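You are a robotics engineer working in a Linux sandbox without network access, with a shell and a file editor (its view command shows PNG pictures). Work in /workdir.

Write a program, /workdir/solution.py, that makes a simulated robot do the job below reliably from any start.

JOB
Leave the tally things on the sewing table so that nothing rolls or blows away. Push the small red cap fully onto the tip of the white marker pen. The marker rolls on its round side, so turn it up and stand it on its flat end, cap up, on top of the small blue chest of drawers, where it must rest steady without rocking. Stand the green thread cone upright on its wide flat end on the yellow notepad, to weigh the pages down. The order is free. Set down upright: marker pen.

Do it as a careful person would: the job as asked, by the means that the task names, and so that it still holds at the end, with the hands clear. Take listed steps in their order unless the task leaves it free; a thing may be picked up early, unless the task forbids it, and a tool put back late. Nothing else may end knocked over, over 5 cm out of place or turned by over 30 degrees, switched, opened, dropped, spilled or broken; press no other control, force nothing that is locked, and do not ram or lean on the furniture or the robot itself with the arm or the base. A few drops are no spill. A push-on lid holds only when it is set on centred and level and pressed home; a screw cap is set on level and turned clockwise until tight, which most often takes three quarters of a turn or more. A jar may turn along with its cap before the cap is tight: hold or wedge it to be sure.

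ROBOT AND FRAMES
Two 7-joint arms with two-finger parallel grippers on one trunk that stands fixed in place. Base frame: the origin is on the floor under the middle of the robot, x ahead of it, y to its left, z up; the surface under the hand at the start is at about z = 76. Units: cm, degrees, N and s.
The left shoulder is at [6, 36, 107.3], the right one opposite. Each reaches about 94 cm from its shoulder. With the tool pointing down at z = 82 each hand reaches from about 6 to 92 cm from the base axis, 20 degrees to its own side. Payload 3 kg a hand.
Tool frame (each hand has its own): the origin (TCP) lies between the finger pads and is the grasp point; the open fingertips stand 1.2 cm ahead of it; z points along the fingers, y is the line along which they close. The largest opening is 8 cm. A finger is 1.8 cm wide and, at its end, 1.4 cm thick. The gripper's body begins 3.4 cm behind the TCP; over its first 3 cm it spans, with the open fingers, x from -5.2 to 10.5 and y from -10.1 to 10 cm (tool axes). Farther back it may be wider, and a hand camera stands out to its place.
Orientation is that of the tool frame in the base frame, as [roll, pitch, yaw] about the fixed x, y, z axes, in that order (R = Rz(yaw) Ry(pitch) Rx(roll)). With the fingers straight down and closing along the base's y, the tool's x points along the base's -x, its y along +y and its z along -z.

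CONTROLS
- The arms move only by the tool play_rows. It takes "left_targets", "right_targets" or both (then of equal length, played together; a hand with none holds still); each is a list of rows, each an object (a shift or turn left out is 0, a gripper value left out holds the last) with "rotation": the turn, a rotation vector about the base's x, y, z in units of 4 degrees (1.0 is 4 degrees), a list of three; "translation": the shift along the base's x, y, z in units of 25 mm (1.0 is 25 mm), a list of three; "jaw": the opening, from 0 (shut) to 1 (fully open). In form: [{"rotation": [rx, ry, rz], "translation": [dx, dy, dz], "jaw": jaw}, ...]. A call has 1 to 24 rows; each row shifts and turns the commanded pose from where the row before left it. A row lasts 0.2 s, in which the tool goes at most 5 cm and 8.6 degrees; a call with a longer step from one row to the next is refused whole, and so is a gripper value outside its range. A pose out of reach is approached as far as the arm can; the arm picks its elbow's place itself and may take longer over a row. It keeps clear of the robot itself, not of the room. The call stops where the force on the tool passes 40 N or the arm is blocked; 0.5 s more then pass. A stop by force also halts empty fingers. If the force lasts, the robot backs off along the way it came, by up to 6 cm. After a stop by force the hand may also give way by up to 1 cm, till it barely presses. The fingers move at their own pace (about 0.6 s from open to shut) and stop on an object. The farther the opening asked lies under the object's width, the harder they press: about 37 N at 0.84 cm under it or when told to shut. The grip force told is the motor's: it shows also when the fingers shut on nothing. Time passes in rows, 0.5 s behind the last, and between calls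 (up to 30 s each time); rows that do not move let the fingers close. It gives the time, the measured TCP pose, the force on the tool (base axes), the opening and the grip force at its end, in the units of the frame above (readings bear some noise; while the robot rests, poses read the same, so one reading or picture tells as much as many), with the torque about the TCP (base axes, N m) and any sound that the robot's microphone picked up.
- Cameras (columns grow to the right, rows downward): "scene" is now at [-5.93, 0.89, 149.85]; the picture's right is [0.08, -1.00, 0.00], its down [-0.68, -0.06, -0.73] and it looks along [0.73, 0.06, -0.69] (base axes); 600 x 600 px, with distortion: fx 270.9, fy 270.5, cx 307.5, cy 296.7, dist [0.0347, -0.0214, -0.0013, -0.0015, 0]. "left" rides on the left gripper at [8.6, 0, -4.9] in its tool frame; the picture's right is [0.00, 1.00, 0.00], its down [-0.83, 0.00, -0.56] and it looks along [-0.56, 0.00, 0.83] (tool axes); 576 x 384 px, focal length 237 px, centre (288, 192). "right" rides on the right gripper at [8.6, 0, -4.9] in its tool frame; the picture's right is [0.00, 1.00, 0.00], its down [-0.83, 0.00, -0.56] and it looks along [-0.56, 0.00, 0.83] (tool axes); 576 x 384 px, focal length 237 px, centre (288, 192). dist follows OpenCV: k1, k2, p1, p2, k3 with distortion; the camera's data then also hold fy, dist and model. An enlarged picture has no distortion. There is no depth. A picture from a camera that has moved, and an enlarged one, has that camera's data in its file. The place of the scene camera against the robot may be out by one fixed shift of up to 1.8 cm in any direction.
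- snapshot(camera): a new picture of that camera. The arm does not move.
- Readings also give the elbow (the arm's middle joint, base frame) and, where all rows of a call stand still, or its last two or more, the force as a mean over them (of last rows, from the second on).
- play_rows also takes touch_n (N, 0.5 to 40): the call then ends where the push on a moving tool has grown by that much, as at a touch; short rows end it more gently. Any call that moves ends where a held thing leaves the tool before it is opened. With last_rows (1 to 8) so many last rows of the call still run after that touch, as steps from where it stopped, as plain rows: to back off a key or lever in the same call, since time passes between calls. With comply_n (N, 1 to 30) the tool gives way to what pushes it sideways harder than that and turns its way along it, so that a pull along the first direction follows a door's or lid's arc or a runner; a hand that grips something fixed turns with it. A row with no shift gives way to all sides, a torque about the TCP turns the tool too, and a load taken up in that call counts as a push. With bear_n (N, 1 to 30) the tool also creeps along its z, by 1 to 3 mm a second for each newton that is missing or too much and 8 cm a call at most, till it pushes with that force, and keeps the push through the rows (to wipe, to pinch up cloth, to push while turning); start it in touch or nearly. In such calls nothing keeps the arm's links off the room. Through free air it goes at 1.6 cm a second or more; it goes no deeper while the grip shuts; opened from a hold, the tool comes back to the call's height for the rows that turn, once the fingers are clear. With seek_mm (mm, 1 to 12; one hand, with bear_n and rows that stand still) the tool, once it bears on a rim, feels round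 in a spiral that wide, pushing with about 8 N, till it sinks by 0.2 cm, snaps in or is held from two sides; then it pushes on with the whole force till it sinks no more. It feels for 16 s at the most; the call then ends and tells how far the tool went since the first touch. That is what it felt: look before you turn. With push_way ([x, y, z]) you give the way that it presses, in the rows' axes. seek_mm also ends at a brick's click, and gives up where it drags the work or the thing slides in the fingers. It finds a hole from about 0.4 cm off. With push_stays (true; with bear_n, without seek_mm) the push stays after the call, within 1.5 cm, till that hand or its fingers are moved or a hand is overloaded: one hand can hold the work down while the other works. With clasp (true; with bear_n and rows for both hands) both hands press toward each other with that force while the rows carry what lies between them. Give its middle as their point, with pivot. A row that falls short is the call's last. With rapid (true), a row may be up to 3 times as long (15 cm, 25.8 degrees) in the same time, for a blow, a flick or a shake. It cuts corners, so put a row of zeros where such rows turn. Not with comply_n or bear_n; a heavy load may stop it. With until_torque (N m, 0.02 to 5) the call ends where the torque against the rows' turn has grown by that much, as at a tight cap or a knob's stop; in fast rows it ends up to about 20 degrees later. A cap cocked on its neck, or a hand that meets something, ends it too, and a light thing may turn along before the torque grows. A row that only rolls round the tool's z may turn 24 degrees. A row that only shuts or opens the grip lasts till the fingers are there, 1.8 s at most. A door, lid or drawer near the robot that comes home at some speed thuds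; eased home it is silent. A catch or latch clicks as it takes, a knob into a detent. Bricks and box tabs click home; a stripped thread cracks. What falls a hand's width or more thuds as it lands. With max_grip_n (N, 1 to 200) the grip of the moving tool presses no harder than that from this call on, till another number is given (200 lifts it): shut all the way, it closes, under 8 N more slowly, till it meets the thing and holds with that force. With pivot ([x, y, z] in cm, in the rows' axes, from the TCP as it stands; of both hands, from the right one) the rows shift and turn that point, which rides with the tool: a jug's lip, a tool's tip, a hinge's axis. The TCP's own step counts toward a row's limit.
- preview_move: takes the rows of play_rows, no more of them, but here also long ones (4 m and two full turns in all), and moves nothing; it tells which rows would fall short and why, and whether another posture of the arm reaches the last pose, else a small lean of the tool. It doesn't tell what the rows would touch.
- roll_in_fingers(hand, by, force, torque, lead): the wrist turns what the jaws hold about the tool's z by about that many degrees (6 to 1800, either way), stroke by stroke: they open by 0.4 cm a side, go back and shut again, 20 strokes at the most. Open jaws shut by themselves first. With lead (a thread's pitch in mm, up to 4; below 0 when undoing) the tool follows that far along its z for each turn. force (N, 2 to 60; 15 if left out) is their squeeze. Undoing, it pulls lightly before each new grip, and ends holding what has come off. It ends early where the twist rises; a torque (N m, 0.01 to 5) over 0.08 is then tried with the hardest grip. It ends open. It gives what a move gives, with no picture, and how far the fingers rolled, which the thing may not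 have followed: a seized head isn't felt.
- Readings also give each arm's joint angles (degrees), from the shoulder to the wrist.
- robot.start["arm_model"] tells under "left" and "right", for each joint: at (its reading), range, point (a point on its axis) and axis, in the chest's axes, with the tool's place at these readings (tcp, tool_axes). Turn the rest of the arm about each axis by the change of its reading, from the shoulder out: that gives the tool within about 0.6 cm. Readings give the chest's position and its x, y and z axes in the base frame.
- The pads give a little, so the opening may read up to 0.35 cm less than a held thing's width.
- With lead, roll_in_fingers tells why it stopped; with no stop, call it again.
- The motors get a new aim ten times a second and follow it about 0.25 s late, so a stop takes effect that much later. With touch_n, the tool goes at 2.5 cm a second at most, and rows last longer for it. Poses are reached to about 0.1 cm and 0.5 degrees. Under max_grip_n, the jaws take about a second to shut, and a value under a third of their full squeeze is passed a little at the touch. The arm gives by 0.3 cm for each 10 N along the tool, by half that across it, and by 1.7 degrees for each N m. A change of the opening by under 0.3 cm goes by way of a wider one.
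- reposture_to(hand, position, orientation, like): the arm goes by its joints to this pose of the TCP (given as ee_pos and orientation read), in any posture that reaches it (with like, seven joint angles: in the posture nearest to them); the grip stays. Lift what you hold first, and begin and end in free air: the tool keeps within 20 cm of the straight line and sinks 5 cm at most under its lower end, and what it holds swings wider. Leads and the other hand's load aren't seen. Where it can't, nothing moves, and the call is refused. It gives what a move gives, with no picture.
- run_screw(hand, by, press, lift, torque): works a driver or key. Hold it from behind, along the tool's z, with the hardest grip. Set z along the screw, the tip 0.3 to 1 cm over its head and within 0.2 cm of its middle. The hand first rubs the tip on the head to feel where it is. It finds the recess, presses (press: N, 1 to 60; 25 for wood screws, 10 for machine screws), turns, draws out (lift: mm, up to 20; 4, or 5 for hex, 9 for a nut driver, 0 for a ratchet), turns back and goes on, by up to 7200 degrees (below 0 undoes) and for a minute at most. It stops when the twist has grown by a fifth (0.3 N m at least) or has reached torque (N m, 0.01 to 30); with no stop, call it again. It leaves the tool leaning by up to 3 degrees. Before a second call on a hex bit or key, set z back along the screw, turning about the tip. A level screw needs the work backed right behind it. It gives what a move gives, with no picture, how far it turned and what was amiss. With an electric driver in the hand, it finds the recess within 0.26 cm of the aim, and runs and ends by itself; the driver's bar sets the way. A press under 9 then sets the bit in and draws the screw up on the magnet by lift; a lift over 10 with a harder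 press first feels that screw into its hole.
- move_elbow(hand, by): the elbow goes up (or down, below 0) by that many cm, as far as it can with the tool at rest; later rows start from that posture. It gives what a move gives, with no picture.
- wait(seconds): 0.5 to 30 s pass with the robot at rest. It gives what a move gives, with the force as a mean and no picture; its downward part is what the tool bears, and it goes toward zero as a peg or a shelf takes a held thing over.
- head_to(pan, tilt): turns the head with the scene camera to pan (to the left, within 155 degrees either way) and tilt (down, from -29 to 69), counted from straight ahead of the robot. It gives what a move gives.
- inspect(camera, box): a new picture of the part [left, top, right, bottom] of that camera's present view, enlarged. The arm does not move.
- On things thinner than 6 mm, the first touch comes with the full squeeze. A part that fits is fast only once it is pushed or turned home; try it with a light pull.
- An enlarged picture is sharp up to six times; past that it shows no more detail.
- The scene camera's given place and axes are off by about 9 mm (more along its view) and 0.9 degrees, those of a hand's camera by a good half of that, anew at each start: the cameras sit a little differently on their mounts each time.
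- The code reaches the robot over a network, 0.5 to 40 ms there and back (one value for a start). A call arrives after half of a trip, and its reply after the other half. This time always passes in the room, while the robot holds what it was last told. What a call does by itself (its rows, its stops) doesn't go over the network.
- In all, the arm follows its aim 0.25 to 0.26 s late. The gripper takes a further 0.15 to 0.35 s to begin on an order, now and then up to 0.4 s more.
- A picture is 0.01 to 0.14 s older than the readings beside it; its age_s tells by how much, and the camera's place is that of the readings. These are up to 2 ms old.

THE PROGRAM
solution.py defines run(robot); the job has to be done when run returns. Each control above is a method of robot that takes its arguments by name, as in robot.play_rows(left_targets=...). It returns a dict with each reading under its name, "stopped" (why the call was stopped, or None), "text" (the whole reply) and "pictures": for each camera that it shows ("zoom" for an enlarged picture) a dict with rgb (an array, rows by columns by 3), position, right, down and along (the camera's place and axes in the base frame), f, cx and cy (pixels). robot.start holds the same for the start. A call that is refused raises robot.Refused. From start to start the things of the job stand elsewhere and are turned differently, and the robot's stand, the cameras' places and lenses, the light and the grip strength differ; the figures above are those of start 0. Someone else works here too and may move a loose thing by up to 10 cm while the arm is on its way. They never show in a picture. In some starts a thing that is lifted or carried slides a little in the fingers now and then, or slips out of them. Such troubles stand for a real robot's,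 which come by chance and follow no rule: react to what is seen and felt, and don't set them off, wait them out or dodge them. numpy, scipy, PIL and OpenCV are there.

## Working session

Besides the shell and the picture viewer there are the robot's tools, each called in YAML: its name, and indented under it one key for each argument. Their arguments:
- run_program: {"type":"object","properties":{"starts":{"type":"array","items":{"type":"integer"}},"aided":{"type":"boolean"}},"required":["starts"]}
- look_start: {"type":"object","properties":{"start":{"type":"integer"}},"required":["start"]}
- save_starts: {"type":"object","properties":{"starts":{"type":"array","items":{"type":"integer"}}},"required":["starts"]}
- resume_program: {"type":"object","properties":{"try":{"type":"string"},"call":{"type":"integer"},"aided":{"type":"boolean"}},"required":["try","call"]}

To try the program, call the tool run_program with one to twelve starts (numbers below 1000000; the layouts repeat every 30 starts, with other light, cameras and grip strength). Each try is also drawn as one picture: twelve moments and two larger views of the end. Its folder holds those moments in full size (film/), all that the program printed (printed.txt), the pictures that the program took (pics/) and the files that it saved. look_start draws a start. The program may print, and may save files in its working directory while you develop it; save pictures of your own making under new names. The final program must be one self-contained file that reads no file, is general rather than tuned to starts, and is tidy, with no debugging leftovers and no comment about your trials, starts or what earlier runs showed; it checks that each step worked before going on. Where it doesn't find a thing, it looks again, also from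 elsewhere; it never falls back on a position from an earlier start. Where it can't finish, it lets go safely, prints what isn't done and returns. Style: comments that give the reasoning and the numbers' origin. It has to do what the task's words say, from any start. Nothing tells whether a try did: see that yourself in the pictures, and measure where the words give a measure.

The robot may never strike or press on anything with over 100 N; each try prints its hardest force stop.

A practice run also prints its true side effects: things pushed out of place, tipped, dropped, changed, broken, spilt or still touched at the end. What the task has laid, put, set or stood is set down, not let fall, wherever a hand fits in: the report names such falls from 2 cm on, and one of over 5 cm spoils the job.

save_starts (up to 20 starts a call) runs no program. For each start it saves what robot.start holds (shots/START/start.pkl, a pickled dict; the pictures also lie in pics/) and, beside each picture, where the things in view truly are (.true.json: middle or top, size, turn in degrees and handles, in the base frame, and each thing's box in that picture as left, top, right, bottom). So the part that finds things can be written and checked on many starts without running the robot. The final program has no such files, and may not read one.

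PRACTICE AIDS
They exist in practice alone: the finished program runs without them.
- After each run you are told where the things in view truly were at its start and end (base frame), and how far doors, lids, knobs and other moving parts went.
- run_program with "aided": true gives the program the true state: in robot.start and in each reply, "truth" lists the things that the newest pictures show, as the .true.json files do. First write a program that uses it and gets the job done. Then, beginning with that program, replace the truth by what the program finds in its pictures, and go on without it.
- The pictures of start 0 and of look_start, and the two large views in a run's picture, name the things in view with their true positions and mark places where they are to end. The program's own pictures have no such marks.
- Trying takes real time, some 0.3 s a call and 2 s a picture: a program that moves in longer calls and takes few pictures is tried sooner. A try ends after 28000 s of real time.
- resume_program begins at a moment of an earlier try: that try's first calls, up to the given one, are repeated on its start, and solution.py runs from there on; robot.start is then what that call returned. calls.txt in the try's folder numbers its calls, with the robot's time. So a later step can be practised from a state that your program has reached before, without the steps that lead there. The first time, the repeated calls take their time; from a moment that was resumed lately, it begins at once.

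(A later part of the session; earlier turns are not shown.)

```bash
cd /workdir && wc -l src/*.py && cat src/a_head.py src/b_vision.py
```

```text
  160 src/a_head.py
  302 src/b_vision.py
  284 src/c_motion.py
  301 src/d_room.py
  385 src/e_job.py
 1432 total
"""Cap the marker, stand it on the chest of drawers, and stand the green cone on the notepad.

One hand stands the marker on the chest and then pushes the cap onto it from above, so the job
also works where only one arm reaches that side of the table.  Things are found by fitting their
outlines to the pictures; every move is first played on a model of the arm and checked against a
model of the table.  Units: cm, degrees, N.  A pose is a 4 x 4 matrix in the base frame.
"""
import contextlib
import itertools

import cv2
import numpy as np
from scipy.ndimage import binary_fill_holes, map_coordinates
from scipy.optimize import least_squares
from scipy.spatial.transform import Rotation

TABLE_Z, FULL_OPENING = 76.0, 8.0   # given with the robot
TABLE_WIDTH = 80.0                  # this and all sizes below are measured in the cameras' pictures
CHEST_SIZE = (16.0, 18.0, 12.2)     # the drawers pull out along the first of these
PAD_SIZE = (21.0, 27.5, 0.8)        # the yellow page, without its red binding
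BARREL_TOP, NECK_TOP = 8.77, 11.27  # marker: heights of the two steps over its flat end
UP = np.array([0.0, 0.0, 1.0])


class Setback(Exception):
    """A step went wrong in a way that a fresh look and another try may mend."""


class NoWay(Setback):
    """None of the wished poses can be reached without touching something."""


# ---------------------------------------------------------------- geometry

def unit(v):
    return np.asarray(v, float) / np.linalg.norm(v)


def level(heading):
    """The horizontal unit vector of a heading."""
    return np.array([np.cos(np.radians(heading)), np.sin(np.radians(heading)), 0.0])


def heading_of(v):
    return float(np.degrees(np.arctan2(v[1], v[0])))


def angle_between(a, b):
    return float(np.degrees(np.arccos(np.clip(unit(a) @ unit(b), -1, 1))))


def make_pose(position=(0, 0, 0), turn=(0, 0, 0)):
    """The pose at a position, turned by a rotation vector."""
    pose = np.eye(4)
    pose[:3, :3] = Rotation.from_rotvec(turn, degrees=True).as_matrix()
    pose[:3, 3] = position
    return pose


def shifted(pose, by):
    return make_pose(by) @ pose


def turned(pose, turn, about):
    return make_pose(about, turn) @ make_pose(-np.asarray(about)) @ pose


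def swung(pose, direction, about):
    """A pose turned by the least angle that brings its z into a direction."""
    return turned(pose, Rotation.align_vectors(direction, pose[:3, 2])[0].as_rotvec(degrees=True), about)


def apply(pose, points):
    return np.asarray(points, float) @ pose[:3, :3].T + pose[:3, 3]


def stands(pose):
    return pose[2, 2] > 0.9


def tool_pose(position, heading, tilt):
    """Fingers down and camera behind, then tilted so that the fingers point towards the heading."""
    down = make_pose(turn=(0, 180 - tilt, 0))
    return make_pose(position, heading * UP) @ down


def backed_off(tool, distance):
    return tool @ make_pose(-distance * UP)


def loose(width):
    """The opening that leaves 1.3 cm on each side of a thing."""
    return min(width + 2.6, FULL_OPENING)


# ---------------------------------------------------------------- the things' shapes

def lathe(*profile):
    """Points round a convex turned part, from its (height, radius) pairs."""
    a = np.linspace(0, 2 * np.pi, 40, endpoint=False)
    return np.vstack([np.c_[r * np.cos(a), r * np.sin(a), np.full_like(a, z)] for z, r in profile])


def cuboid(size, foot=(0, 0, 0)):
    corners = itertools.product((-0.5, 0.5), (-0.5, 0.5), (0, 1))
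    return np.array(list(corners)) * size + foot


class Shape:
    """A thing in its own frame: the origin under its foot, z upwards when it stands.

    Only its coloured parts are listed, as convex solids or as faces of four corners, since white
    and grey do not show against the table.
    A grip is the TCP's height on the axis, the tool's tilt from it, and a price for that choice.
    """

    def __init__(self, name, colour, parts, match, length=0.0, radius=0.0, slant=0.0, top_grips=(), side_grips=()):
        self.name, self.colour, self.parts = name, colour, parts
        self.top_grips, self.side_grips = top_grips, side_grips
        self.match = match          # the least overlap with a picture that counts as seeing it
        self.length, self.radius = length, radius
        self.slant = slant          # how far the axis dips when the thing lies on its side
        points = np.vstack(parts)
        self.low, self.high = points.min(0), points.max(0)
        self.middle = UP * (self.low + self.high) / 2
        self.reach = np.linalg.norm(points - self.middle, axis=1).max()

    def grips(self, pose):
        return stands(pose) and self.top_grips or self.side_grips

    def resting(self, floor, heading, lying):
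        """The pose on a level floor, with the coloured middle over the base frame's origin."""
        pose = make_pose(turn=heading * UP)
        if lying:
            pose = pose @ make_pose(turn=(0, 90 + self.slant, 0))
        x, y, _ = apply(pose, self.middle)
        return shifted(pose, (-x, -y, floor + (self.radius if lying else 0.0)))


# Grips tilted below zero come from the side with the camera towards the top, as a lying thing
# needs.  The cone is held just under the end of its winding, where the palm clears its tube.
MARKER = Shape("marker", "red",
               [lathe((BARREL_TOP, 0.56), (10.75, 0.56), (11.33, 0.29)),
                lathe((11.33, 0.19), (11.92, 0.19), (12.2, 0.02))],
               match=0.75, length=12.2, radius=0.9, side_grips=((6.2, -78, 0), (6.2, -88, 5), (6.2, -68, 25)))
CAP = Shape("cap", "red",
            [lathe((0, 0.9), (4.49, 0.9), (4.75, 0.7)), cuboid((0.44, 0.32, 3.5), (1.02, 0, 0.82))],
            match=0.78, length=4.75, radius=0.9,
            top_grips=((3.5, 20, 0), (3.5, 32, 3), (3.6, 45, 10), (3.5, 5, 10), (3.4, -20, 20), (3.3, -40, 25)),
            side_grips=((2.9, -80, 0), (2.9, -62, 5)))
PEN = Shape("capped marker", "red", [part + BARREL_TOP * UP for part in CAP.parts],
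            match=0.78, length=BARREL_TOP + CAP.length, radius=0.9, side_grips=MARKER.side_grips)
BARREL = Shape("barrel", "white", [lathe((0, 1.0), (BARREL_TOP, 1.0))], match=1)   # 0.1 cm too wide
CONE = Shape("cone", "green", [lathe((0.4, 2.95), (1.2, 3.38), (10.3, 2.43))],
             match=0.65, length=12.0, radius=3.4, slant=6.0,
             top_grips=((9.0, 10, 0), (9.0, 28, 3), (9.0, 45, 10)), side_grips=((8.0, -80, 0),))
# The chest is blue on its top, back and flanks; the drawers on its +x side are grey.
CHEST = Shape("chest", "blue", [cuboid(CHEST_SIZE)[corners] for corners in
                                ([1, 3, 5, 7], [0, 1, 2, 3], [0, 1, 4, 5], [2, 3, 6, 7])], match=0.7)
PAD = Shape("pad", "yellow", [cuboid(PAD_SIZE)], match=0.6)
# ---------------------------------------------------------------- pictures

class Camera:
    """What is learnt about one camera: its colour cast and how it sits on its mount."""

    def __init__(self, picture):
        # The brighter half of any wide view is table, wall and robot, all of them neutral grey.
        pixels = picture["rgb"].reshape(-1, 3).astype(float)
        bright = pixels[(pixels.min(1) > np.median(pixels.min(1))) & (pixels.max(1) < 250)]
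        self.gain = np.median(bright.mean(1, keepdims=True) / bright, axis=0)
        self.mount = np.zeros(6)    # shift and turn from the reported pose, in the camera's axes
        self.landmark = None        # the thing from which that was found


class View:
    """A picture without distortion and colour cast, and the camera that took it.

    What lies behind the given balls (the arms) counts as unseen.
    """

    def __init__(self, picture, camera, balls=()):
        self.camera, self.f = camera, picture["f"]
        self.centre = np.array([picture["cx"], picture["cy"]]) - 0.5    # to whole-pixel indices
        rgb = np.ascontiguousarray(picture["rgb"])
        if "dist" in picture:
            matrix = np.array([[self.f, 0, self.centre[0]], [0, self.f, self.centre[1]], [0, 0, 1]])
            rgb = cv2.undistort(rgb, matrix, np.asarray(picture["dist"], float))
        self.rgb = cv2.GaussianBlur(rgb * camera.gain, (0, 0), 0.8)
        self.size = np.array(rgb.shape[1::-1])
        self.reported = np.eye(4)
        self.reported[:3] = np.transpose([picture[k] for k in ("right", "down", "along", "position")])
        self.masks = {}
        self.clear = np.ones(rgb.shape[:2], np.uint8)
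        for ball in balls:
            (u, v), depth = self.project(ball[:3])
            if depth > ball[3] + 1:
                cv2.circle(self.clear, (round(u), round(v)), round(self.f * (ball[3] + 0.2) / depth), 0, -1)

    def pose(self):
        return self.reported @ make_pose(self.camera.mount[:3], self.camera.mount[3:])

    def project(self, points):
        """Pixels and depths of points; what lies behind the lens lands far outside the picture."""
        pose = self.pose()
        local = (np.asarray(points, float) - pose[:3, 3]) @ pose[:3, :3]
        depth = np.maximum(local[..., 2], 0.5)
        return self.centre + self.f * local[..., :2] / depth[..., None], depth

    def shows(self, pixels):
        return np.all((pixels >= 0) & (pixels <= self.size - 1), axis=-1)

    def at_height(self, pixel, z):
        """Where a pixel's ray meets a level, or None if it does not."""
        pose = self.pose()
        ray = pose[:3, :3] @ np.append((pixel - self.centre) / self.f, 1)
        along = (z - pose[2, 3]) / ray[2]
        return pose[:3, 3] + along * ray if along > 0 else None

    def mask(self, colour):
        """Colours are told by ratios of the channels, which shade leaves alone.

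        The limits lie about midway between a thing under glare and its nearest look-alike: the
        brown door and the stain for red and yellow, the floor and the vivid crate for blue.
        """
        if colour not in self.masks:
            r, g, b = np.moveaxis(self.rgb, 2, 0)
            if colour == "red":
                mask = (r - g > 0.12 * (r + g) + 3) & (b > g - 0.07 * r) & (r - b > 0.6 * (r - g))
            elif colour == "green":
                mask = (g - r > 0.1 * (g + r) + 2) & (g - b > 0.3 * (g - r))
            elif colour == "yellow":
                mask = (g - b > 0.08 * (g + b) + 4) & (abs(r - g) < 0.45 * (g - b))
            else:
                mask = (b - r > 0.035 * (b + r) + 4) & (b < 2.6 * r) & (g - r > 0.25 * (b - r))
            kernel = np.ones((3, 3), np.uint8)
            mask = cv2.morphologyEx(mask.astype(np.uint8), cv2.MORPH_CLOSE, kernel)
            self.masks[colour] = cv2.morphologyEx(mask, cv2.MORPH_OPEN, kernel)
        return self.masks[colour]

    def blobs(self, colour):
        """Centre and area of each patch of a colour, the largest first."""
        _, _, stats, centres = cv2.connectedComponentsWithStats(self.mask(colour))
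        return sorted(zip(centres[1:], stats[1:, cv2.CC_STAT_AREA]), key=lambda blob: -blob[1])[:15]

    def hulls(self, shape, pose):
        """The outline of each part of a thing, as a convex polygon of pixels."""
        lens, along = self.reported[:3, 3], self.reported[:3, 2]
        for part in shape.parts:
            points = apply(pose, part)
            middle = points.mean(0)
            if len(part) == 4 and (lens - middle) @ (middle - apply(pose, shape.middle)) < 0:
                continue    # a face that is turned away
            # What reaches behind the lens is cut off 1.5 cm before it.
            depths = (points - lens) @ along - 1.5
            ahead, behind = depths > 0, depths <= 0
            shares = depths[ahead, None] / (depths[ahead, None] - depths[behind])
            cuts = points[ahead, None] + shares[..., None] * (points[behind] - points[ahead, None])
            if ahead.any():
                pixels = self.project(np.vstack([points[ahead], cuts.reshape(-1, 3)]))[0]
                yield pixels[cv2.convexHull(pixels.astype(np.float32), returnPoints=False)[:, 0]]

    def drawn(self, shape, pose):
        mask = np.zeros(self.rgb.shape[:2], np.uint8)
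        for hull in self.hulls(shape, pose):
            cv2.fillConvexPoly(mask, np.rint(hull * 16).astype(np.int32), 1, shift=4)
        return mask

    def unhidden(self, shape, pose):
        """Where a thing could show: clear of the arms and, seen from behind, of its own barrel."""
        if shape in (MARKER, PEN) and apply(np.linalg.inv(pose), self.reported[:3, 3])[2] < BARREL_TOP:
            return self.clear > self.drawn(BARREL, pose)
        return self.clear > 0

    def share_seen(self, shape, pose):
        """How much of a thing's outline lies in the picture and is not hidden."""
        whole = sum(cv2.contourArea(hull.astype(np.float32)) for hull in self.hulls(shape, pose))
        return (self.drawn(shape, pose) & self.unhidden(shape, pose)).sum() / max(whole, 1)

    def patch(self, shape, pose, slack):
        """The patches of a thing's colour that come within some cm of its outline at a pose, and
        how many cm outside that outline each pixel lies."""
        scale = self.f / np.linalg.norm(apply(pose, shape.middle) - self.reported[:3, 3])     # pixels to a cm
        away = cv2.distanceTransform(1 - self.drawn(shape, pose), cv2.DIST_L2, 3) / scale
        mask = self.mask(shape.colour)
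        if shape is CHEST:      # without the thin frame round its drawers
            mask = cv2.morphologyEx(mask, cv2.MORPH_OPEN, np.ones((int(0.5 * scale) * 2 + 1,) * 2, np.uint8))
        _, labels = cv2.connectedComponents(mask)
        touched = np.unique(labels[away <= slack])
        patch = np.isin(labels, touched[touched > 0])
        return binary_fill_holes(patch).astype(np.uint8), away     # such as glare, or the cap's dark mouth

    def overlap(self, shape, pose, expected=False):
        """Intersection over union of a thing's outline and the patch under it: 1 is a match.

        For a thing that is expected there only a band round it counts, since its patch may run
        on into something of the same colour behind it.
        """
        patch, away = self.patch(shape, pose, 0)
        if len(shape.parts) == 1 and patch.any():       # convex: a notch is something in front of it
            cv2.fillConvexPoly(patch, cv2.convexHull(cv2.findNonZero(patch)), 1)
        counted = self.unhidden(shape, pose) & (away < (0.12 * shape.reach if expected else np.inf))
        drawn, patch = (away == 0)[counted], patch[counted] > 0
        return (drawn & patch).sum() / max((drawn | patch).sum(), 1)

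    def edge(self, shape, pose, slack):
        """Up to 160 points of the patch's edge near a thing, each at the steepest change of colour.

        A threshold alone would misplace the edge by a pixel against light or dark ground, which
        matters where distance is judged from width.
        """
        patch, away = self.patch(shape, pose, slack)
        contours, _ = cv2.findContours(patch, cv2.RETR_EXTERNAL, cv2.CHAIN_APPROX_NONE)
        if not contours:
            return np.zeros((0, 2))
        points = np.vstack([c[:, 0] for c in contours])
        points = points[np.all((points > 3) & (points < self.size - 4), axis=1)]
        points = points[(self.unhidden(shape, pose) & (away < slack + 0.4 * shape.reach))[points[:, 1], points[:, 0]]]
        points = points[::len(points) // 160 + 1]
        slope_v, slope_u = np.gradient(cv2.GaussianBlur(patch.astype(float), (0, 0), 2))
        normals = np.c_[slope_u[points[:, 1], points[:, 0]], slope_v[points[:, 1], points[:, 0]]]
        normals /= np.linalg.norm(normals, axis=1, keepdims=True) + 1e-9
        steps = np.arange(-4, 4.1, 0.5)
        line = points[:, None] + steps[:, None] * normals[:, None]
        colours = np.stack([map_coordinates(self.rgb[..., c], (line[..., 1], line[..., 0]), order=1,
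                                            mode="nearest") for c in range(3)], axis=-1)
        change = np.linalg.norm(np.gradient(colours, axis=1), axis=-1)
        weight = np.maximum(change - 0.6 * change.max(1, keepdims=True), 1e-9)
        return points + normals * (weight @ steps / weight.sum(1))[:, None]

    def misses(self, shape, pose, points):
        """How many pixels each point lies outside a thing's outline."""
        distances = [np.full(len(points), 1000.0)]
        for hull in self.hulls(shape, pose):
            sides = np.roll(hull, -1, axis=0) - hull
            normals = sides[:, ::-1] * (1, -1) / (np.linalg.norm(sides, axis=1, keepdims=True) + 1e-9)
            distances.append((points @ normals.T - (hull * normals).sum(1)).max(1))
        return np.min(distances, axis=0)


# How far a fit may change a pose: shift along x, y, z; turn about x, y, z; spin about its own axis.
ON_SURFACE = (5, 5, 0, 0, 0, 60, 0)
ROLLING = (5, 5, 0, 0, 0, 60, 90)
# In the fingers z is the thing's axis and y the line of closing.  Closing shifts it a little;
# after that it can mainly slide along itself or swivel between the flat pads.
JUST_GRIPPED = (0.3, 0.3, 0.3, 0, 0, 0, 30)
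CARRIED = (0.05, 0.03, 0.5, 0, 4, 0, 10)
MOUNT_SPREAD = (0.35, 0.35, 0.35, 0.35, 0.35, 0.35)     # the stated 5 mm and 0.5 degrees, per axis


def fit(shape, pose, views, freedom, slack=0.5, frame=None, calibrate=False):
    """The pose near a guess whose outline suits the views best.

    The freedom counts in a frame, if none is given in the base's axes at the thing's middle.
    With calibrate, the mount of the camera that took the views is fitted along with it.
    """
    edges = [view.edge(shape, pose, slack) for view in views]
    if min(len(edge) for edge in edges) < 12:
        return pose
    free = np.flatnonzero(freedom)
    spread = np.r_[np.take(freedom, free), MOUNT_SPREAD if calibrate else ()]
    if frame is None:
        frame = make_pose(apply(pose, shape.middle))
    in_frame = np.linalg.inv(frame) @ pose

    def changed(x):
        change = np.zeros(7)
        change[free] = x[:len(free)]
        if calibrate:
            views[0].camera.mount = x[len(free):].copy()
        return frame @ make_pose(change[:3], change[3:6]) @ in_frame @ make_pose(turn=change[6] * UP)

    def residuals(x, tolerance, stiffness):
        candidate = changed(x * spread)
        miss = np.concatenate([v.misses(shape, candidate, e) for v, e in zip(views, edges)])
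        # Edges made by whatever hides part of the thing are outliers: the Cauchy loss drops them.
        return np.r_[np.sign(miss) * tolerance * np.sqrt(np.log1p((miss / tolerance) ** 2)), stiffness * x]

    # Turning is held back at first, or the cap's clip would swing round to make up for a shift.
    x = np.zeros(len(spread))
    for stage in ((12.0, np.where(spread > 20, 200, 2)), (8.0, 2), (3.0, 2), (1.0, 2)):
        x = least_squares(residuals, x, args=stage, ftol=1e-4, max_nfev=25).x
    return changed(x * spread)


def mouth_checked(pose, view):
    """The cap's pose, turned end for end if the end in view is the other one.

    The outline hardly tells the ends apart, but the mouth is at most 0.7 times as bright as its
    rim, while the closed end is even.
    """
    lens = apply(np.linalg.inv(pose), view.pose()[:3, 3])
    end = 0 if lens[2] < CAP.length / 2 else CAP.length
    rings = view.project(apply(pose, lathe((end, 0.3), (end, 0.7))))[0]
    if abs(unit(lens - end * UP)[2]) < 0.3 or not view.shows(rings).all():
        return pose
    middle, rim = np.median(map_coordinates(view.rgb[..., 0], rings.T[::-1], order=1).reshape(2, -1), axis=1)
    return pose if (middle < 0.83 * rim) == (end == 0) else pose @ make_pose(CAP.length * UP, (180, 0, 0))


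def freedom_at_rest(shape, pose):
    return ROLLING if shape in (CAP, PEN) and not stands(pose) else ON_SURFACE


def resting_poses(shape, view, pixel, floor):
    """The ways in which a thing may stand or lie on a floor and show at a pixel."""
    clipped = shape in (CAP, PEN)
    headings = range(0, 360, 90) if clipped else (0,) if shape.radius else range(0, 360, 30)
    poses = [shape.resting(floor, heading, False) for heading in headings]
    if shape.radius:
        spins = (-60, 60) if clipped else (0,)      # a lying cap rolls until its clip is down
        poses += [shape.resting(floor, heading, True) @ make_pose(turn=spin * UP)
                  for heading in range(0, 360, 30) for spin in spins]
    for pose in poses:
        place = view.at_height(pixel, apply(pose, shape.middle)[2])
        if place is not None:
            yield shifted(pose, place * (1, 1, 0))


def centred(shape, pose, view, pixel):
    """A pose moved on its level so that the centre of its outline falls on a pixel."""
    moments, z = cv2.moments(view.drawn(shape, pose)), apply(pose, shape.middle)[2]
    centre = np.array([moments["m10"], moments["m01"]]) / max(moments["m00"], 1)
    wanted, got = view.at_height(pixel, z), view.at_height(centre, z)
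    return pose if wanted is None or got is None else shifted(pose, wanted - got)


def find_table(views, weights):
    """The table's frame: origin in the middle of its near edge, x into the table.

    The views are laid flat on the table's level, bright counting for the table and dark (the
    floor) against it; a pattern of the near edge and both sides is then slid and turned over that.
    """
    half = 150
    xs = np.arange(-half, half + 1.0)
    grid = np.stack([*np.meshgrid(xs, xs), np.full((len(xs), len(xs)), TABLE_Z)], axis=-1)
    evidence = np.zeros(grid.shape[:2], np.float32)
    for view, weight in zip(views, weights):
        pixels, depth = view.project(grid)
        u, v = np.moveaxis(np.clip(np.rint(pixels), 0, view.size - 1).astype(int), -1, 0)
        seen = view.shows(pixels) & (depth > 5) & (view.clear[v, u] > 0)
        light = view.rgb.min(2)[v, u]
        if seen.any():
            white = np.percentile(light[seen], 90)
            evidence += weight * seen * np.clip((light / white - 0.47) * 8, -1, 1)
    band, depth, side = 4, 50, int(TABLE_WIDTH / 2)
    pattern = -np.ones((2 * (side + band), depth + band), np.float32)
    pattern[band:-band, band:] = 1
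    pattern[2 * band:-2 * band, 2 * band:] = 0
    origin = np.array([band - 0.5, band + side - 0.5])

    def match(yaw):
        matrix = cv2.getRotationMatrix2D((half, half), yaw, 1)
        scores = cv2.matchTemplate(cv2.warpAffine(evidence, matrix, evidence.shape), pattern, cv2.TM_CCORR)
        scores[:, :half] = scores[:, half + 90:] = 0    # the near edge is ahead and within reach
        _, score, _, corner = cv2.minMaxLoc(scores)
        return score, yaw, np.array(corner) + origin - half

    rough = max(match(yaw) for yaw in range(-100, 101, 2))[1]
    _, yaw, place = max(match(yaw) for yaw in rough + np.arange(-2, 2.1, 0.5))
    return make_pose(turn=yaw * UP) @ make_pose((*place, TABLE_Z))
```

```bash
cd /workdir && cat src/c_motion.py src/d_room.py
```

```text
# ---------------------------------------------------------------- the arms

# The hand and wrist as balls in the tool frame: x, y, z, radius.
HAND_BALLS = ([(0, y, z, 2.4) for y in (-8, -4, 0, 4, 8) for z in (-6, -10)]
              + [(-3.2, 0, -6.8, 2.4), (4.8, 0, -7.5, 2.4), (8.7, 0, -6.6, 2.4), (0, -7, -14, 2.5),
                 (0, 7, -14, 2.5), (0, 0, -15, 4.6), (0, 0, -20, 5), (0, 0, -25, 5.5)])
LOAD_BALLS = 5
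EASY_POSTURE = (0, -25, 0, 145, 0, 60, 0)      # elbow up, fingers down, 42 cm before the shoulder
CAMERA_PLACE = (8.6, 0, -4.9)


def tool_balls(opening, load=None, grip=None):
    """The hand with its fingers at an opening, and with a thing held at a pose in the tool frame."""
    balls = HAND_BALLS + [(0, side * (opening / 2 + out), z, radius) for side in (-1, 1)
                          for out, z, radius in ((0.7, 0.3, 0.9), (1.0, -1.2, 1.1), (1.2, -2.8, 1.3))]
    if load:
        heights = np.linspace(0.6 * load.radius, load.length - load.radius, LOAD_BALLS)
        balls = balls + [(*apply(grip, height * UP), load.radius) for height in heights]
    return np.array(balls, float)


def placed(poses, balls):
    """Balls carried by each of many poses."""
    centres = balls[:, :3] @ poses[:, :3, :3].swapaxes(1, 2) + poses[:, None, :3, 3]
    return np.concatenate([centres, np.broadcast_to(balls[:, 3:], (*centres.shape[:2], 1))], axis=2)


def differences(starts, goals):
    """Shifts and turns (in radians) that lead from many poses to their goals."""
    turns = Rotation.from_matrix(goals[:, :3, :3] @ starts[:, :3, :3].swapaxes(1, 2))
    return goals[:, :3, 3] - starts[:, :3, 3], turns.as_rotvec()


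class Arm:
    """One arm: its controls, its latest readings, what it holds, and a model of its joints."""

    def __init__(self, robot, side):
        self.robot, self.side = robot, side
        self.outwards = 1 if side == "left" else -1
        self.load = self.grip = None    # the thing held, and its pose in the tool frame
        self.lost_at = None             # where the hand was when a thing last slipped out
        self.heard = []
        self.read(robot.start)

        model = robot.start["arm_model"][side]
        trunk = np.array(robot.start["chest position"])
        self.points, self.axes = model["point"] + trunk, np.array([unit(a) for a in model["axis"]])
        self.zero, self.limits = np.array(model["at"]), np.transpose(model["range"]).astype(float)
        self.limits[0, 3] = 30      # at 27 degrees the elbow is straight and the arm loses its way
        self.tool = np.eye(4)
        self.tool[:3] = np.transpose([*model["tool_axes"], model["tcp"] + trunk])
        self.twists = np.zeros((7, 4, 4))
        for twist, axis, point in zip(self.twists, self.axes, self.points):
            twist[:3] = np.cross(axis, [*np.eye(3), -point]).T
        self.shoulder = self.points[0]

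        # The forearm is a tube up from the wrist, with a plate on the side of the robot's middle.
        elbow, wrist = self.points[3:5]
        along = self.axes[4] * np.sign(self.axes[4] @ (elbow - wrist))
        plate = -7.5 * self.outwards * self.axes[5]
        self.elbow_ball = np.array([(*elbow, 9.0)])
        self.forearm_balls = np.array([(*(wrist + d * along), 6.0) for d in (0, 8, 16, 24, 32)]
                                      + [(*(wrist + d * along + plate), 5.5) for d in (0, 8, 16)])

    def links(self, joints):
        """For many sets of joint angles: how far each link has moved, and then the tool's pose."""
        angles = np.radians(joints - self.zero)[:, :, None, None]
        turns = np.eye(4) + np.sin(angles) * self.twists + (1 - np.cos(angles)) * (self.twists @ self.twists)
        links = list(itertools.accumulate(turns.swapaxes(0, 1), np.matmul))
        return np.stack(links + [links[-1] @ self.tool], axis=1)

    def balls(self, joints, on_tool):
        links = self.links(joints)
        return np.concatenate([placed(links[:, 3], self.elbow_ball), placed(links[:, 4], self.forearm_balls),
                               placed(links[:, 7], on_tool)], axis=1)

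    def solve(self, joints, goals, rounds):
        """Joint angles for many goals, and which were reached.

        Damped least squares with 30 cm counting as one radian picks the elbow as the robot does.
        """
        for remaining in range(rounds, -1, -1):
            links = self.links(joints)
            shifts, turns = differences(links[:, 7], goals)
            errors = np.c_[shifts / 30, turns]
            if not remaining:
                return joints, np.linalg.norm(errors, axis=1) < 0.005
            axes = np.einsum("nkij,kj->nki", links[:, :7, :3, :3], self.axes)
            points = np.einsum("nkij,kj->nki", links[:, :7, :3, :3], self.points) + links[:, :7, :3, 3]
            rates = np.concatenate([np.cross(axes, links[:, 7:, :3, 3] - points) / 30, axes], axis=2)
            damped = rates.swapaxes(1, 2) @ rates + 1e-3 * np.eye(6)
            steps = np.degrees(rates @ np.linalg.solve(damped, errors[..., None]))[..., 0]
            steps /= np.maximum(1, abs(steps).max(1, keepdims=True) / 20)
            joints = np.clip(joints + steps, *self.limits)

    def read(self, reply):
        self.pose = make_pose(reply[f"{self.side}_ee_pos"])
        self.pose[:3, :3] = Rotation.from_euler("xyz", reply[f"{self.side}_orientation"], degrees=True).as_matrix()
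        self.joints = np.array(reply[f"{self.side}_joint angles"], float)
        self.opening, self.force = reply[f"{self.side}_opening"], np.array(reply[f"{self.side}_force"])
        self.stopped = reply["stopped"]
        self.heard += [line for line in reply["text"].splitlines() if line.startswith("heard")]

    def play(self, rows, **options):
        self.read(self.robot.play_rows(**{f"{self.side}_targets": rows}, **options))
        if self.load and self.opening < self.load.radius:
            lost, self.load, self.lost_at = self.load, None, self.pose[:3, 3]
            raise Setback(f"the {lost.name} slipped out of the fingers")

    def set_opening(self, opening):
        if abs(opening - self.opening) > 0.3:
            self.play([{"jaw": opening / FULL_OPENING}])

    def slide(self, goal, pace, **options):
        """A straight move at some cm a row (and twice that in degrees); says if it was stopped."""
        shift, turn = (d[0] for d in differences(self.pose[None], goal[None]))
        turn = np.degrees(turn)
        count = int(max(np.linalg.norm(shift) / pace, np.linalg.norm(turn) / max(2 * pace, 1))) + 1
        row = {"translation": (shift / count / 2.5).tolist(), "rotation": (turn / count / 4).tolist()}
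        for done in range(0, count, 24):
            self.play([row] * min(24, count - done), **options)
            if self.stopped:
                return True
        return False

    def move(self, goal, pace=4.0):
        """A move through free air.

        With a load it goes by touch, and so at a crawl: what slips out then falls straight down,
        and what only slides down pushes nothing away (the pad gives at about 3 N).
        """
        if self.feel(goal, min(pace, 2.0), 2.5) if self.load else self.slide(goal, pace):
            raise Setback(f"the {self.side} arm was stopped: {self.stopped}")
        if np.linalg.norm(self.pose[:3, 3] - goal[:3, 3]) > 1 or angle_between(self.pose[:3, 0], goal[:3, 0]) > 4:
            raise Setback(f"the {self.side} arm fell short of its goal")

    def feel(self, goal, pace, force):
        """A move that ends at a touch; says if there was one.  It overshoots by about one row."""
        return self.slide(goal, pace, touch_n=force)


# ---------------------------------------------------------------- planning

def block(pose, low, high, margin):
    """An obstacle: a box between two corners in a pose's frame, padded all round."""
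    return np.linalg.inv(pose @ make_pose(np.add(low, high) / 2)), np.subtract(high, low) / 2, margin


def rod(start, end, radius):
    along = end - start
    return block(swung(make_pose(start), along, start), (0, 0, 0), np.linalg.norm(along) * UP, radius)


class Rehearsal:
    """Prices postures and straight moves of an arm, many at a time; infinity rules one out.

    One unit is a step of 3 cm in free air.  Coming within 4 cm of an obstacle or 15 degrees of a
    joint's end costs extra, since neither the model nor the things' places are exact.  A load is
    best kept low and away from the table's edges, in case it slips.
    """

    def __init__(self, arm, blocks, table, opening, load=None, grip=None):
        self.arm, self.on_tool, self.loaded = arm, tool_balls(opening, load, grip), load is not None
        self.to_table = np.linalg.inv(table)
        frames, self.halves, self.margins = (np.array(column) for column in zip(*blocks))
        self.axes, self.origins = frames[:, :3, :3].reshape(-1, 3).T, frames[:, :3, 3]
        # An arm that is too close to something already may still move away from it.
        self.least = np.minimum(self.gaps(arm.balls(arm.joints[None], self.on_tool))[0] - 0.1, 0)

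    def distances(self, points):
        local = (points @ self.axes).reshape(*points.shape[:-1], -1, 3) + self.origins
        outside = np.maximum(abs(local) - self.halves, 0)
        return np.sqrt(np.einsum("...i,...i", outside, outside)) - self.margins

    def edge_distance(self, points):
        x, y, _ = apply(self.to_table, points).T
        return np.minimum(x, TABLE_WIDTH / 2 - abs(y))

    def gaps(self, balls):
        gaps = self.distances(balls[..., :3]) - balls[..., 3:]
        if self.loaded:     # a load goes by touch, and needs less room
            gaps[:, -LOAD_BALLS:] = np.maximum(gaps[:, -LOAD_BALLS:], 2.5 * gaps[:, -LOAD_BALLS:])
        return gaps.min(1)

    def strain(self, joints):
        balls = self.arm.balls(joints, self.on_tool)
        gaps = self.gaps(balls)
        leeway = np.minimum(joints - self.arm.limits[0], self.arm.limits[1] - joints)
        cost = 8 * (np.maximum(1 - gaps / 4, 0) ** 2).sum(1) + 5 * (np.maximum(1 - leeway / 15, 0) ** 2).sum(1)
        if self.loaded:
            middles = balls[:, -LOAD_BALLS:, :3].mean(1)
            cost += 0.3 * (middles[:, 2] - TABLE_Z) + 2 * np.maximum(10 - self.edge_distance(middles), 0)
        return np.where((gaps > self.least).all(1) & (leeway > 0).all(1), cost, np.inf)

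    def sweep(self, joints, goals, costs):
        """The joint angles after straight moves, and the costs so far with theirs added."""
        joints, costs = joints.copy(), np.array(costs, float)
        starts = self.arm.links(joints)[:, 7]
        shifts, turns = differences(starts, goals)
        counts = np.maximum(np.linalg.norm(shifts, axis=1) / 3, np.linalg.norm(turns, axis=1) / 0.12) // 1 + 1
        for step in itertools.count(1):
            going = np.flatnonzero((counts >= step) & np.isfinite(costs))
            if not len(going):
                return joints, costs
            share, aims = step / counts[going, None], starts[going]
            aims[:, :3, 3] += share * shifts[going]
            aims[:, :3, :3] = Rotation.from_rotvec(share * turns[going]).as_matrix() @ aims[:, :3, :3]
            after, reached = self.arm.solve(joints[going], aims, 2)
            travel = np.maximum(1, abs(after - joints[going]).max(1) / 10) ** 2
            costs[going] += np.where(reached, travel + self.strain(after), np.inf)
            joints[going] = after

    def follow(self, joints, paths, costs):
        """The costs so far with those of some straight moves, one after the other, added."""
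        for goals in paths.swapaxes(0, 1):
            joints, costs = self.sweep(joints, goals, costs)
        return costs


def screen(far, near, options, costs):
    """Prices options without the way there, and gives the posture in which each begins.

    An option is a pose in free air, judged by the far rehearsal, and the straight moves that
    follow it, judged by the near one.  It is sought from the present posture and from an easy one.
    """
    arm, count = far.arm, len(options)
    options = np.concatenate([options, options])
    joints, reached = arm.solve(np.repeat([arm.joints, EASY_POSTURE], count, axis=0), options[:, 0], 30)
    costs = np.tile(costs + np.zeros(count), 2) + np.where(reached, far.strain(joints), np.inf)
    costs[count:] += 20     # the elbow may not come to where the easy posture has it
    costs = near.follow(joints, options[:, 1:], costs + abs(joints - arm.joints).max(1) / 10)
    better = np.arange(count) + count * costs.reshape(2, count).argmin(0)
    return costs[better], joints[better]


def plan(far, near, options, costs, random):
    """The index of the best option and the poses that lead to its first, or None.

    A tree of straight moves grows from the arm's posture through random poses, which lie above
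    and between the start, the goals and the free air before the robot.
    """
    arm = far.arm
    rough, postures = screen(far, near, options, costs)
    chosen = [index for index in np.argsort(rough)[:10] if np.isfinite(rough[index])]
    if not chosen:
        return None
    tree = fresh = [(0.0, arm.joints, [])]
    best = (np.inf, None)
    for depth in range(7):
        pairs = list(itertools.product(fresh, chosen))
        if pairs:
            index = np.array([index for _, index in pairs])
            joints, totals = far.sweep(np.array([node[1] for node, _ in pairs]), options[index, 0],
                                       costs[index] + [node[0] for node, _ in pairs])
            totals = near.follow(joints, options[index, 1:], totals)
            (_, _, route), winner = pairs[totals.argmin()]
            if totals.min() < best[0]:
                best = (totals.min(), (winner, route + [options[winner, 0]]))
        if best[0] < rough.min() + 15 + 40 * depth:
            break
        parents = [tree[k] for k in random.integers(len(tree), size=60)]
        stops = np.array([waypoint(arm, node[1], postures[random.choice(chosen)], random) for node in parents])
        joints, totals = far.sweep(np.array([node[1] for node in parents]), stops, [node[0] for node in parents])
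        fresh = [(totals[k], joints[k], parents[k][2] + [stops[k]])
                 for k in np.argsort(totals)[:25] if np.isfinite(totals[k])]
        tree = tree + fresh
    return best[1]


def waypoint(arm, posture, goal, random):
    """A random pose between three postures: a given one, the goal's and the easy one.

    Its place, height and turn are drawn apart, so that a way can rise first.  The turn is drawn
    among the joint angles, so that a wound-up wrist goes the long way round.
    """
    postures = np.array([posture, goal, EASY_POSTURE])
    across, rising, turning = random.dirichlet((0.5, 0.5, 0.1 if arm.load else 0.25), 3)
    *poses, stop = arm.links(np.vstack([postures, turning @ postures]))[:, 7]
    places, scatter = np.array(poses)[:, :3, 3], random.uniform(0, 1.3)
    stop[:2, 3] = across @ places[:, :2] + random.normal(0, 7 * scatter, 2)
    stop[2, 3] = rising @ places[:, 2] + random.uniform(0, 20 * scatter)
< truncated lines 284-330 >
... point, support):
        """How far a point lies within the edges of the chest's or the pad's top."""
        return (support.high - abs(apply(np.linalg.inv(self.poses[support]), point)))[:2].min()

    def floor_under(self, shape, pose):
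        """The height of what would carry a thing at a pose; None beside the table."""
        point = apply(pose, shape.length / 2 * UP)
        for support in (CHEST, PAD):
            if shape.radius and support in self.poses and self.inset(point, support) > 0:
                return TABLE_Z + support.high[2]
        x, y, _ = apply(np.linalg.inv(self.table), point)
        return TABLE_Z if -3 < x < 70 and abs(y) < TABLE_WIDTH / 2 + 3 else None

    # ---- moving about

    def blocks(self, arm, touching=None):
        """All that an arm has to keep clear of."""
        blocks = [block(self.table, *fixture) for fixture in FIXTURES + (WORK_AREA,) * bool(self.missing())]
        for shape, pose in self.poses.items():
            if not shape.radius:
                blocks.append(block(pose, shape.low, shape.high, 0.3 * (shape is CHEST)))
            elif shape is not touching:
                blocks.append(rod(*apply(pose, np.outer((0.5 * shape.radius, shape.length - 0.7 * shape.radius), UP)),
                                  shape.radius + 0.3))
        if CHEST in self.poses:
            blocks += [block(self.poses[CHEST] @ make_pose(turn=yaw * UP), *HANDLES) for yaw in self.drawer_sides]
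        other = self.arms[arm is self.arms[0]]
        elbow, wrist = other.balls(other.joints[None], tool_balls(0))[0, :2, :3]
        return blocks + [rod(other.shoulder, elbow, 10), rod(elbow, wrist, 13), rod(wrist, other.pose[:3, 3], 12),
                         rod(arm.shoulder, arm.shoulder - 40 * UP, 10)]

    def rehearsals(self, arm, opening, load=None, grip=None, touching=None):
        """One for the way there, and one for the last moves, which are meant to touch something."""
        return (Rehearsal(arm, self.blocks(arm), self.table, opening, load, grip),
                Rehearsal(arm, self.blocks(arm, touching), self.table, opening))

    def go(self, arm, options, costs, touching=None):
        """Takes the arm to the first pose of the best option, and gives that option's index."""
        opening = loose(arm.opening) if arm.load else arm.opening
        costs = costs + self.random.uniform(0, self.restlessness, len(options))
        found = len(options) and plan(*self.rehearsals(arm, opening, arm.load, arm.grip, touching),
                                      np.array(options), costs, self.random)
        if not found:
            raise NoWay(f"the {arm.side} arm finds no free way")
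        for pose in found[1]:
            arm.move(pose)
        return found[0]

    def withdraw(self, arm):
        """Takes an empty hand straight up or back, out from among the things, and opens it."""
        rise = max(TABLE_Z + 17 - arm.pose[2, 3], 5)
        ways = np.array([[shifted(arm.pose, rise * UP)], [backed_off(arm.pose, 8)], [shifted(arm.pose, 5 * UP)]])
        rehearsal = self.rehearsals(arm, arm.opening)[0]
        free = np.isfinite(rehearsal.follow(np.tile(arm.joints, (3, 1)), ways, np.zeros(3)))
        arm.feel(ways[free.argmax() if free.any() else -1, 0], 2.0, 8)
        arm.set_opening(FULL_OPENING)

    def park(self, arm):
        """Out of the other arm's way and well over the things, with the table in the camera's view."""
        places = np.array(list(itertools.product((32, 24, 40), (40, 30, 52, 64), (110, 104, 118))))
        options = [[tool_pose(place * (1, arm.outwards, 1), 0, 10)] for place in places]
        self.go(arm, options, np.linalg.norm(places - places[0], axis=1))

    def look(self, arm, point, distance, swing=0, tilt=15):
        """Shows the camera a point, as near to a wished view as the arm and the room allow.

        The fingers fill the lower third of the picture, so the point is brought to the middle of
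        the rest, which is 22 degrees from the fingers' direction.
        """
        ways = np.array(list(itertools.product(range(-80, 81, 20), range(0, 61, 15), (0, 5, 12))))
        bearing = heading_of(point - arm.shoulder)
        aside = max(np.tan(np.radians(22)) * (distance - CAMERA_PLACE[2]) - CAMERA_PLACE[0], 0)
        tools = np.array([tool_pose(point, bearing + s, t) @ make_pose((aside, 0, -distance - more)) for s, t, more in ways])
        lenses = np.array([apply(tool, CAMERA_PLACE) for tool in tools])
        lines = point + np.linspace(0.3, 1, 15)[:, None] * (lenses[:, None] - point)
        hidden = (self.rehearsals(arm, 0)[0].distances(lines) < 0).any(1).sum(1)
        self.go(arm, tools[:, None], abs(ways - (swing, tilt, 0)) @ (0.8, 0.8, 3) + 50 * hidden)

    def red_backdrop(self, shape, tools, poses):
        """A price for each view from a tool pose in which a red thing would be lost against the red cone."""
        lenses = np.array([apply(tool, CAMERA_PLACE) for tool in tools])
        rays = np.array([unit(apply(pose, shape.middle) - lens) for pose, lens in zip(poses, lenses)])
        to_cone = apply(self.table, RED_CONE)[:, None] - lenses
        along = np.maximum((to_cone * rays).sum(2, keepdims=True), 0)
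        aside = np.linalg.norm(to_cone - along * rays, axis=2).min(0)
        return 40 * (shape.colour == "red") * (aside < 6)

    def nearest_arm(self, *points):
        """The empty-handed arm with the shortest reach to some points."""
        return min((arm for arm in self.arms if not arm.load),
                   key=lambda arm: np.linalg.norm(np.array(points) - arm.shoulder, axis=1).max())

    # ---- seeing

    def view(self, name, picture, with_load=True):
        """A picture in which the arms, and mostly what they hold, count as hiding the rest."""
        balls = []
        for arm in self.arms:
            on_tool = tool_balls(arm.opening, arm.load if with_load else None, arm.grip)
            balls += [*placed(arm.pose[None], on_tool)[0], *arm.balls(arm.joints[None], on_tool[:0])[0]]
        return View(picture, self.cameras[name], balls)

    def snapshot(self, name, with_load=True):
        return self.view(name, self.robot.snapshot(camera=name)["pictures"][name], with_load)

    def close_up(self, name, wide, shape, pose, with_load=True):
        """An enlargement, up to the six times that stay sharp, of a thing and 1 cm around it."""
        pixel, depth = wide.project(apply(pose, shape.middle))
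        share = max(2 * wide.f * (shape.reach + 1) / depth / wide.size.min(), 1 / 6)
        if share > 0.7:
            return wide
        half = share * wide.size / 2
        centre = np.clip(pixel, half, wide.size - half)
        box = np.rint([*(centre - half), *(centre + half)]).astype(int).tolist()
        return self.view(name, self.robot.inspect(camera=name, box=box)["pictures"]["zoom"], with_load)

    def guesses(self, shape, wide, pixel, area):
        """Poses of a thing at rest that would roughly explain a patch of its colour."""
        poses = [centred(shape, pose, wide, pixel) for floor in FLOORS
                 for pose in resting_poses(shape, wide, pixel, floor)
                 if self.floor_under(shape, pose) == floor and 0.3 < area / (wide.drawn(shape, pose).sum() + 1) < 2.5]
        return [pose for pose in poses if wide.overlap(shape, pose) > 0.3]

    def candidates(self, shape, wide):
        """Lists of poses to try for a thing: where it was, then one list for each unclaimed patch."""
        if shape in self.poses and wide.overlap(shape, self.poses[shape], expected=True) > 0.15:
            yield [self.poses[shape]]
        claims = [wide.drawn(other, pose) for other, pose in self.poses.items()
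                  if other is not shape and other.colour == shape.colour]
        for pixel, area in wide.blobs(shape.colour):
            if not any(claim[round(pixel[1]), round(pixel[0])] for claim in claims):
                yield self.guesses(shape, wide, pixel, area)

    def sight(self, shape, name, wide):
        """Measures a thing in a camera's present view; gives the picture that showed it, or None."""
        known, best, found = self.poses.get(shape), shape.match, None
        enough = 0.6 if known is None or shape.radius else 0.3
        for guesses in filter(None, self.candidates(shape, wide)):
            view = self.close_up(name, wide, shape, guesses[0])
            for guess in sorted(guesses, key=lambda pose: -view.overlap(shape, pose))[:7]:
                pose = fit(shape, guess, [view], freedom_at_rest(shape, guess))
                # A part of the outline confirms a thing where it was, but does not place it anew.
                stayed = guess is known and np.linalg.norm(pose[:3, 3] - known[:3, 3]) < 1.5
                toppled = known is not None and stands(known) and not stands(pose)
                overlap = view.overlap(shape, pose, stayed) + 0.015 * stayed - 0.05 * toppled
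                if overlap > best and (stayed or view.share_seen(shape, pose) > enough):
                    best, found, self.poses[shape] = overlap, view, pose
                if best > 0.97:
                    break
            if best > 0.88:
                break
        if shape is CAP and best > 0.88 and not stands(self.poses[CAP]):
            self.poses[CAP] = mouth_checked(self.poses[CAP], found)
        if shape is CHEST and best > 0.85:
            ways = [self.poses[CHEST] @ make_pose(turn=yaw * UP) for yaw in (0, 180)]
            overlaps = [found.overlap(CHEST, way) for way in ways]
            if np.ptp(overlaps) > 0.05:
                self.poses[CHEST], self.drawer_sides = ways[np.argmax(overlaps)], (0,)
        return found

    def search(self, name):
        """Seeks all missing things in a camera's present view."""
        if self.missing():
            wide = self.snapshot(name)
            for shape in self.missing():
                self.sight(shape, name, wide)

    def find(self, *needed):
        """Seeks what is missing: with the hands as they stand, under where a thing was last held,
        from one place after another, and at last with the head's camera."""
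        self.given_up -= set(needed)
        for arm in self.arms:
            self.search(arm.side)
        points = [arm.lost_at * (1, 1, 0) + FLOORS[1] * UP for arm in self.arms if arm.lost_at is not None]
        for point in points + [apply(self.table, (*spot, 3)) for spot in SURVEY_SPOTS]:
            if self.missing():
                arm = self.nearest_arm(point)
                with contextlib.suppress(NoWay):
                    self.look(arm, point, 28, swing=self.random.choice((-20, 0, 20)))
                self.search(arm.side)
        if self.missing():
            near = apply(self.table, (20, 0, 0)) - self.robot.start["pictures"]["scene"]["position"]
            self.robot.head_to(pan=heading_of(near), tilt=angle_between(near, near * (1, 1, 0)))
            self.search("scene")
        self.given_up |= set(self.missing())
        for shape in self.given_up.intersection(needed):
            raise Setback(f"cannot find the {shape.name}")

    def expect(self, shape, name, wide):
        view = self.sight(shape, name, wide)
        if view is None:
            if shape.radius or not any(arm.load for arm in self.arms):      # with a load there is no searching
                del self.poses[shape]
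            raise Setback(f"the {shape.name} is not where it was")
        return view

    def examine(self, arm, shape, closer=0, **way):
        """Takes a look at all of a thing, and another if it turns out to be somewhere else."""
        for _ in range(3):
            aim = self.middle(shape)
            self.look(arm, aim, 1.5 * shape.reach + 9 - closer, **way)
            view = self.expect(shape, arm.side, self.snapshot(arm.side))
            if np.linalg.norm(self.middle(shape) - aim) < 3:
                break
        return view

    def calibrate(self, arm, shape):
        """Finds how a hand's camera really sits, from one thing seen from four sides and distances."""
        camera = self.cameras[arm.side]
        if camera.landmark in (shape, CAP):     # the small, sharp cap gives the best result
            return
        views = [self.examine(arm, shape, closer, swing=swing, tilt=tilt)
                 for closer, swing, tilt in ((-3, -40, 15), (0, 0, 45), (-3, 40, 15), (4, 0, 0))]
        pose = self.poses[shape]
        pose = fit(shape, pose, views, freedom_at_rest(shape, pose), slack=1, calibrate=True)
        if min(view.overlap(shape, pose, expected=True) for view in views) < shape.match + 0.1:
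            camera.mount = np.zeros(6)
            raise Setback(f"the views of the {shape.name} disagree")
        self.poses[shape], camera.landmark = pose, shape

    def confirm(self, arm, shape, tolerance=1.5):
        """Measures a thing again, and any small one near the hand that looks out of place."""
        before = dict(self.poses)
        wide = self.snapshot(arm.side)
        self.expect(shape, arm.side, wide)
        for other, pose in before.items():
            near = other is not shape and other.radius and np.linalg.norm(pose[:3, 3] - arm.pose[:3, 3]) < 22
            if near and wide.share_seen(other, pose) > 0.7 and wide.overlap(other, pose, expected=True) < 0.4:
                self.sight(other, arm.side, wide)
            shift = np.linalg.norm(apply(pose, other.middle) - self.middle(other))
            if shift > (tolerance if other is shape else 1.5) or angle_between(pose[:3, 2], self.poses[other][:3, 2]) > 10:
                raise Setback(f"the {other.name} has moved")

    def measure_load(self, arm, freedom=CARRIED):
        """Finds how the held thing sits in the fingers; if not as it did, tries slides and swivels."""
        shape, pose = arm.load, arm.pose @ arm.grip
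        foot, axis = arm.grip[:3, 3], arm.grip[:3, 2]
        pads = arm.pose @ make_pose(foot - (foot @ axis) * axis, (0, heading_of(axis[::-2]), 0))
        wide = self.snapshot(arm.side, False)
        slid = [pads @ make_pose(turn=(0, swivel, 0)) @ make_pose(slide * UP) @ np.linalg.inv(pads) @ pose
                for slide in np.arange(-3, 2.1, 0.5) for swivel in range(-40, 41, 8)]
        best, found = shape.match, None
        for attempt in range(3):
            if attempt == 1:
                slid.sort(key=lambda guess: wide.overlap(shape, guess, expected=True))
            guess = slid.pop() if attempt else pose
            view = self.close_up(arm.side, wide, shape, guess, False)
            guess = fit(shape, guess, [view], freedom, frame=pads)
            overlap = view.overlap(shape, guess, expected=True) - 0.03 * (attempt > 0)
            if overlap > best:
                best, found = overlap, guess
            if best > 0.87:
                break
        if found is None:
            raise Setback(f"cannot see how the {shape.name} sits in the fingers")
        arm.grip = np.linalg.inv(arm.pose) @ found
```

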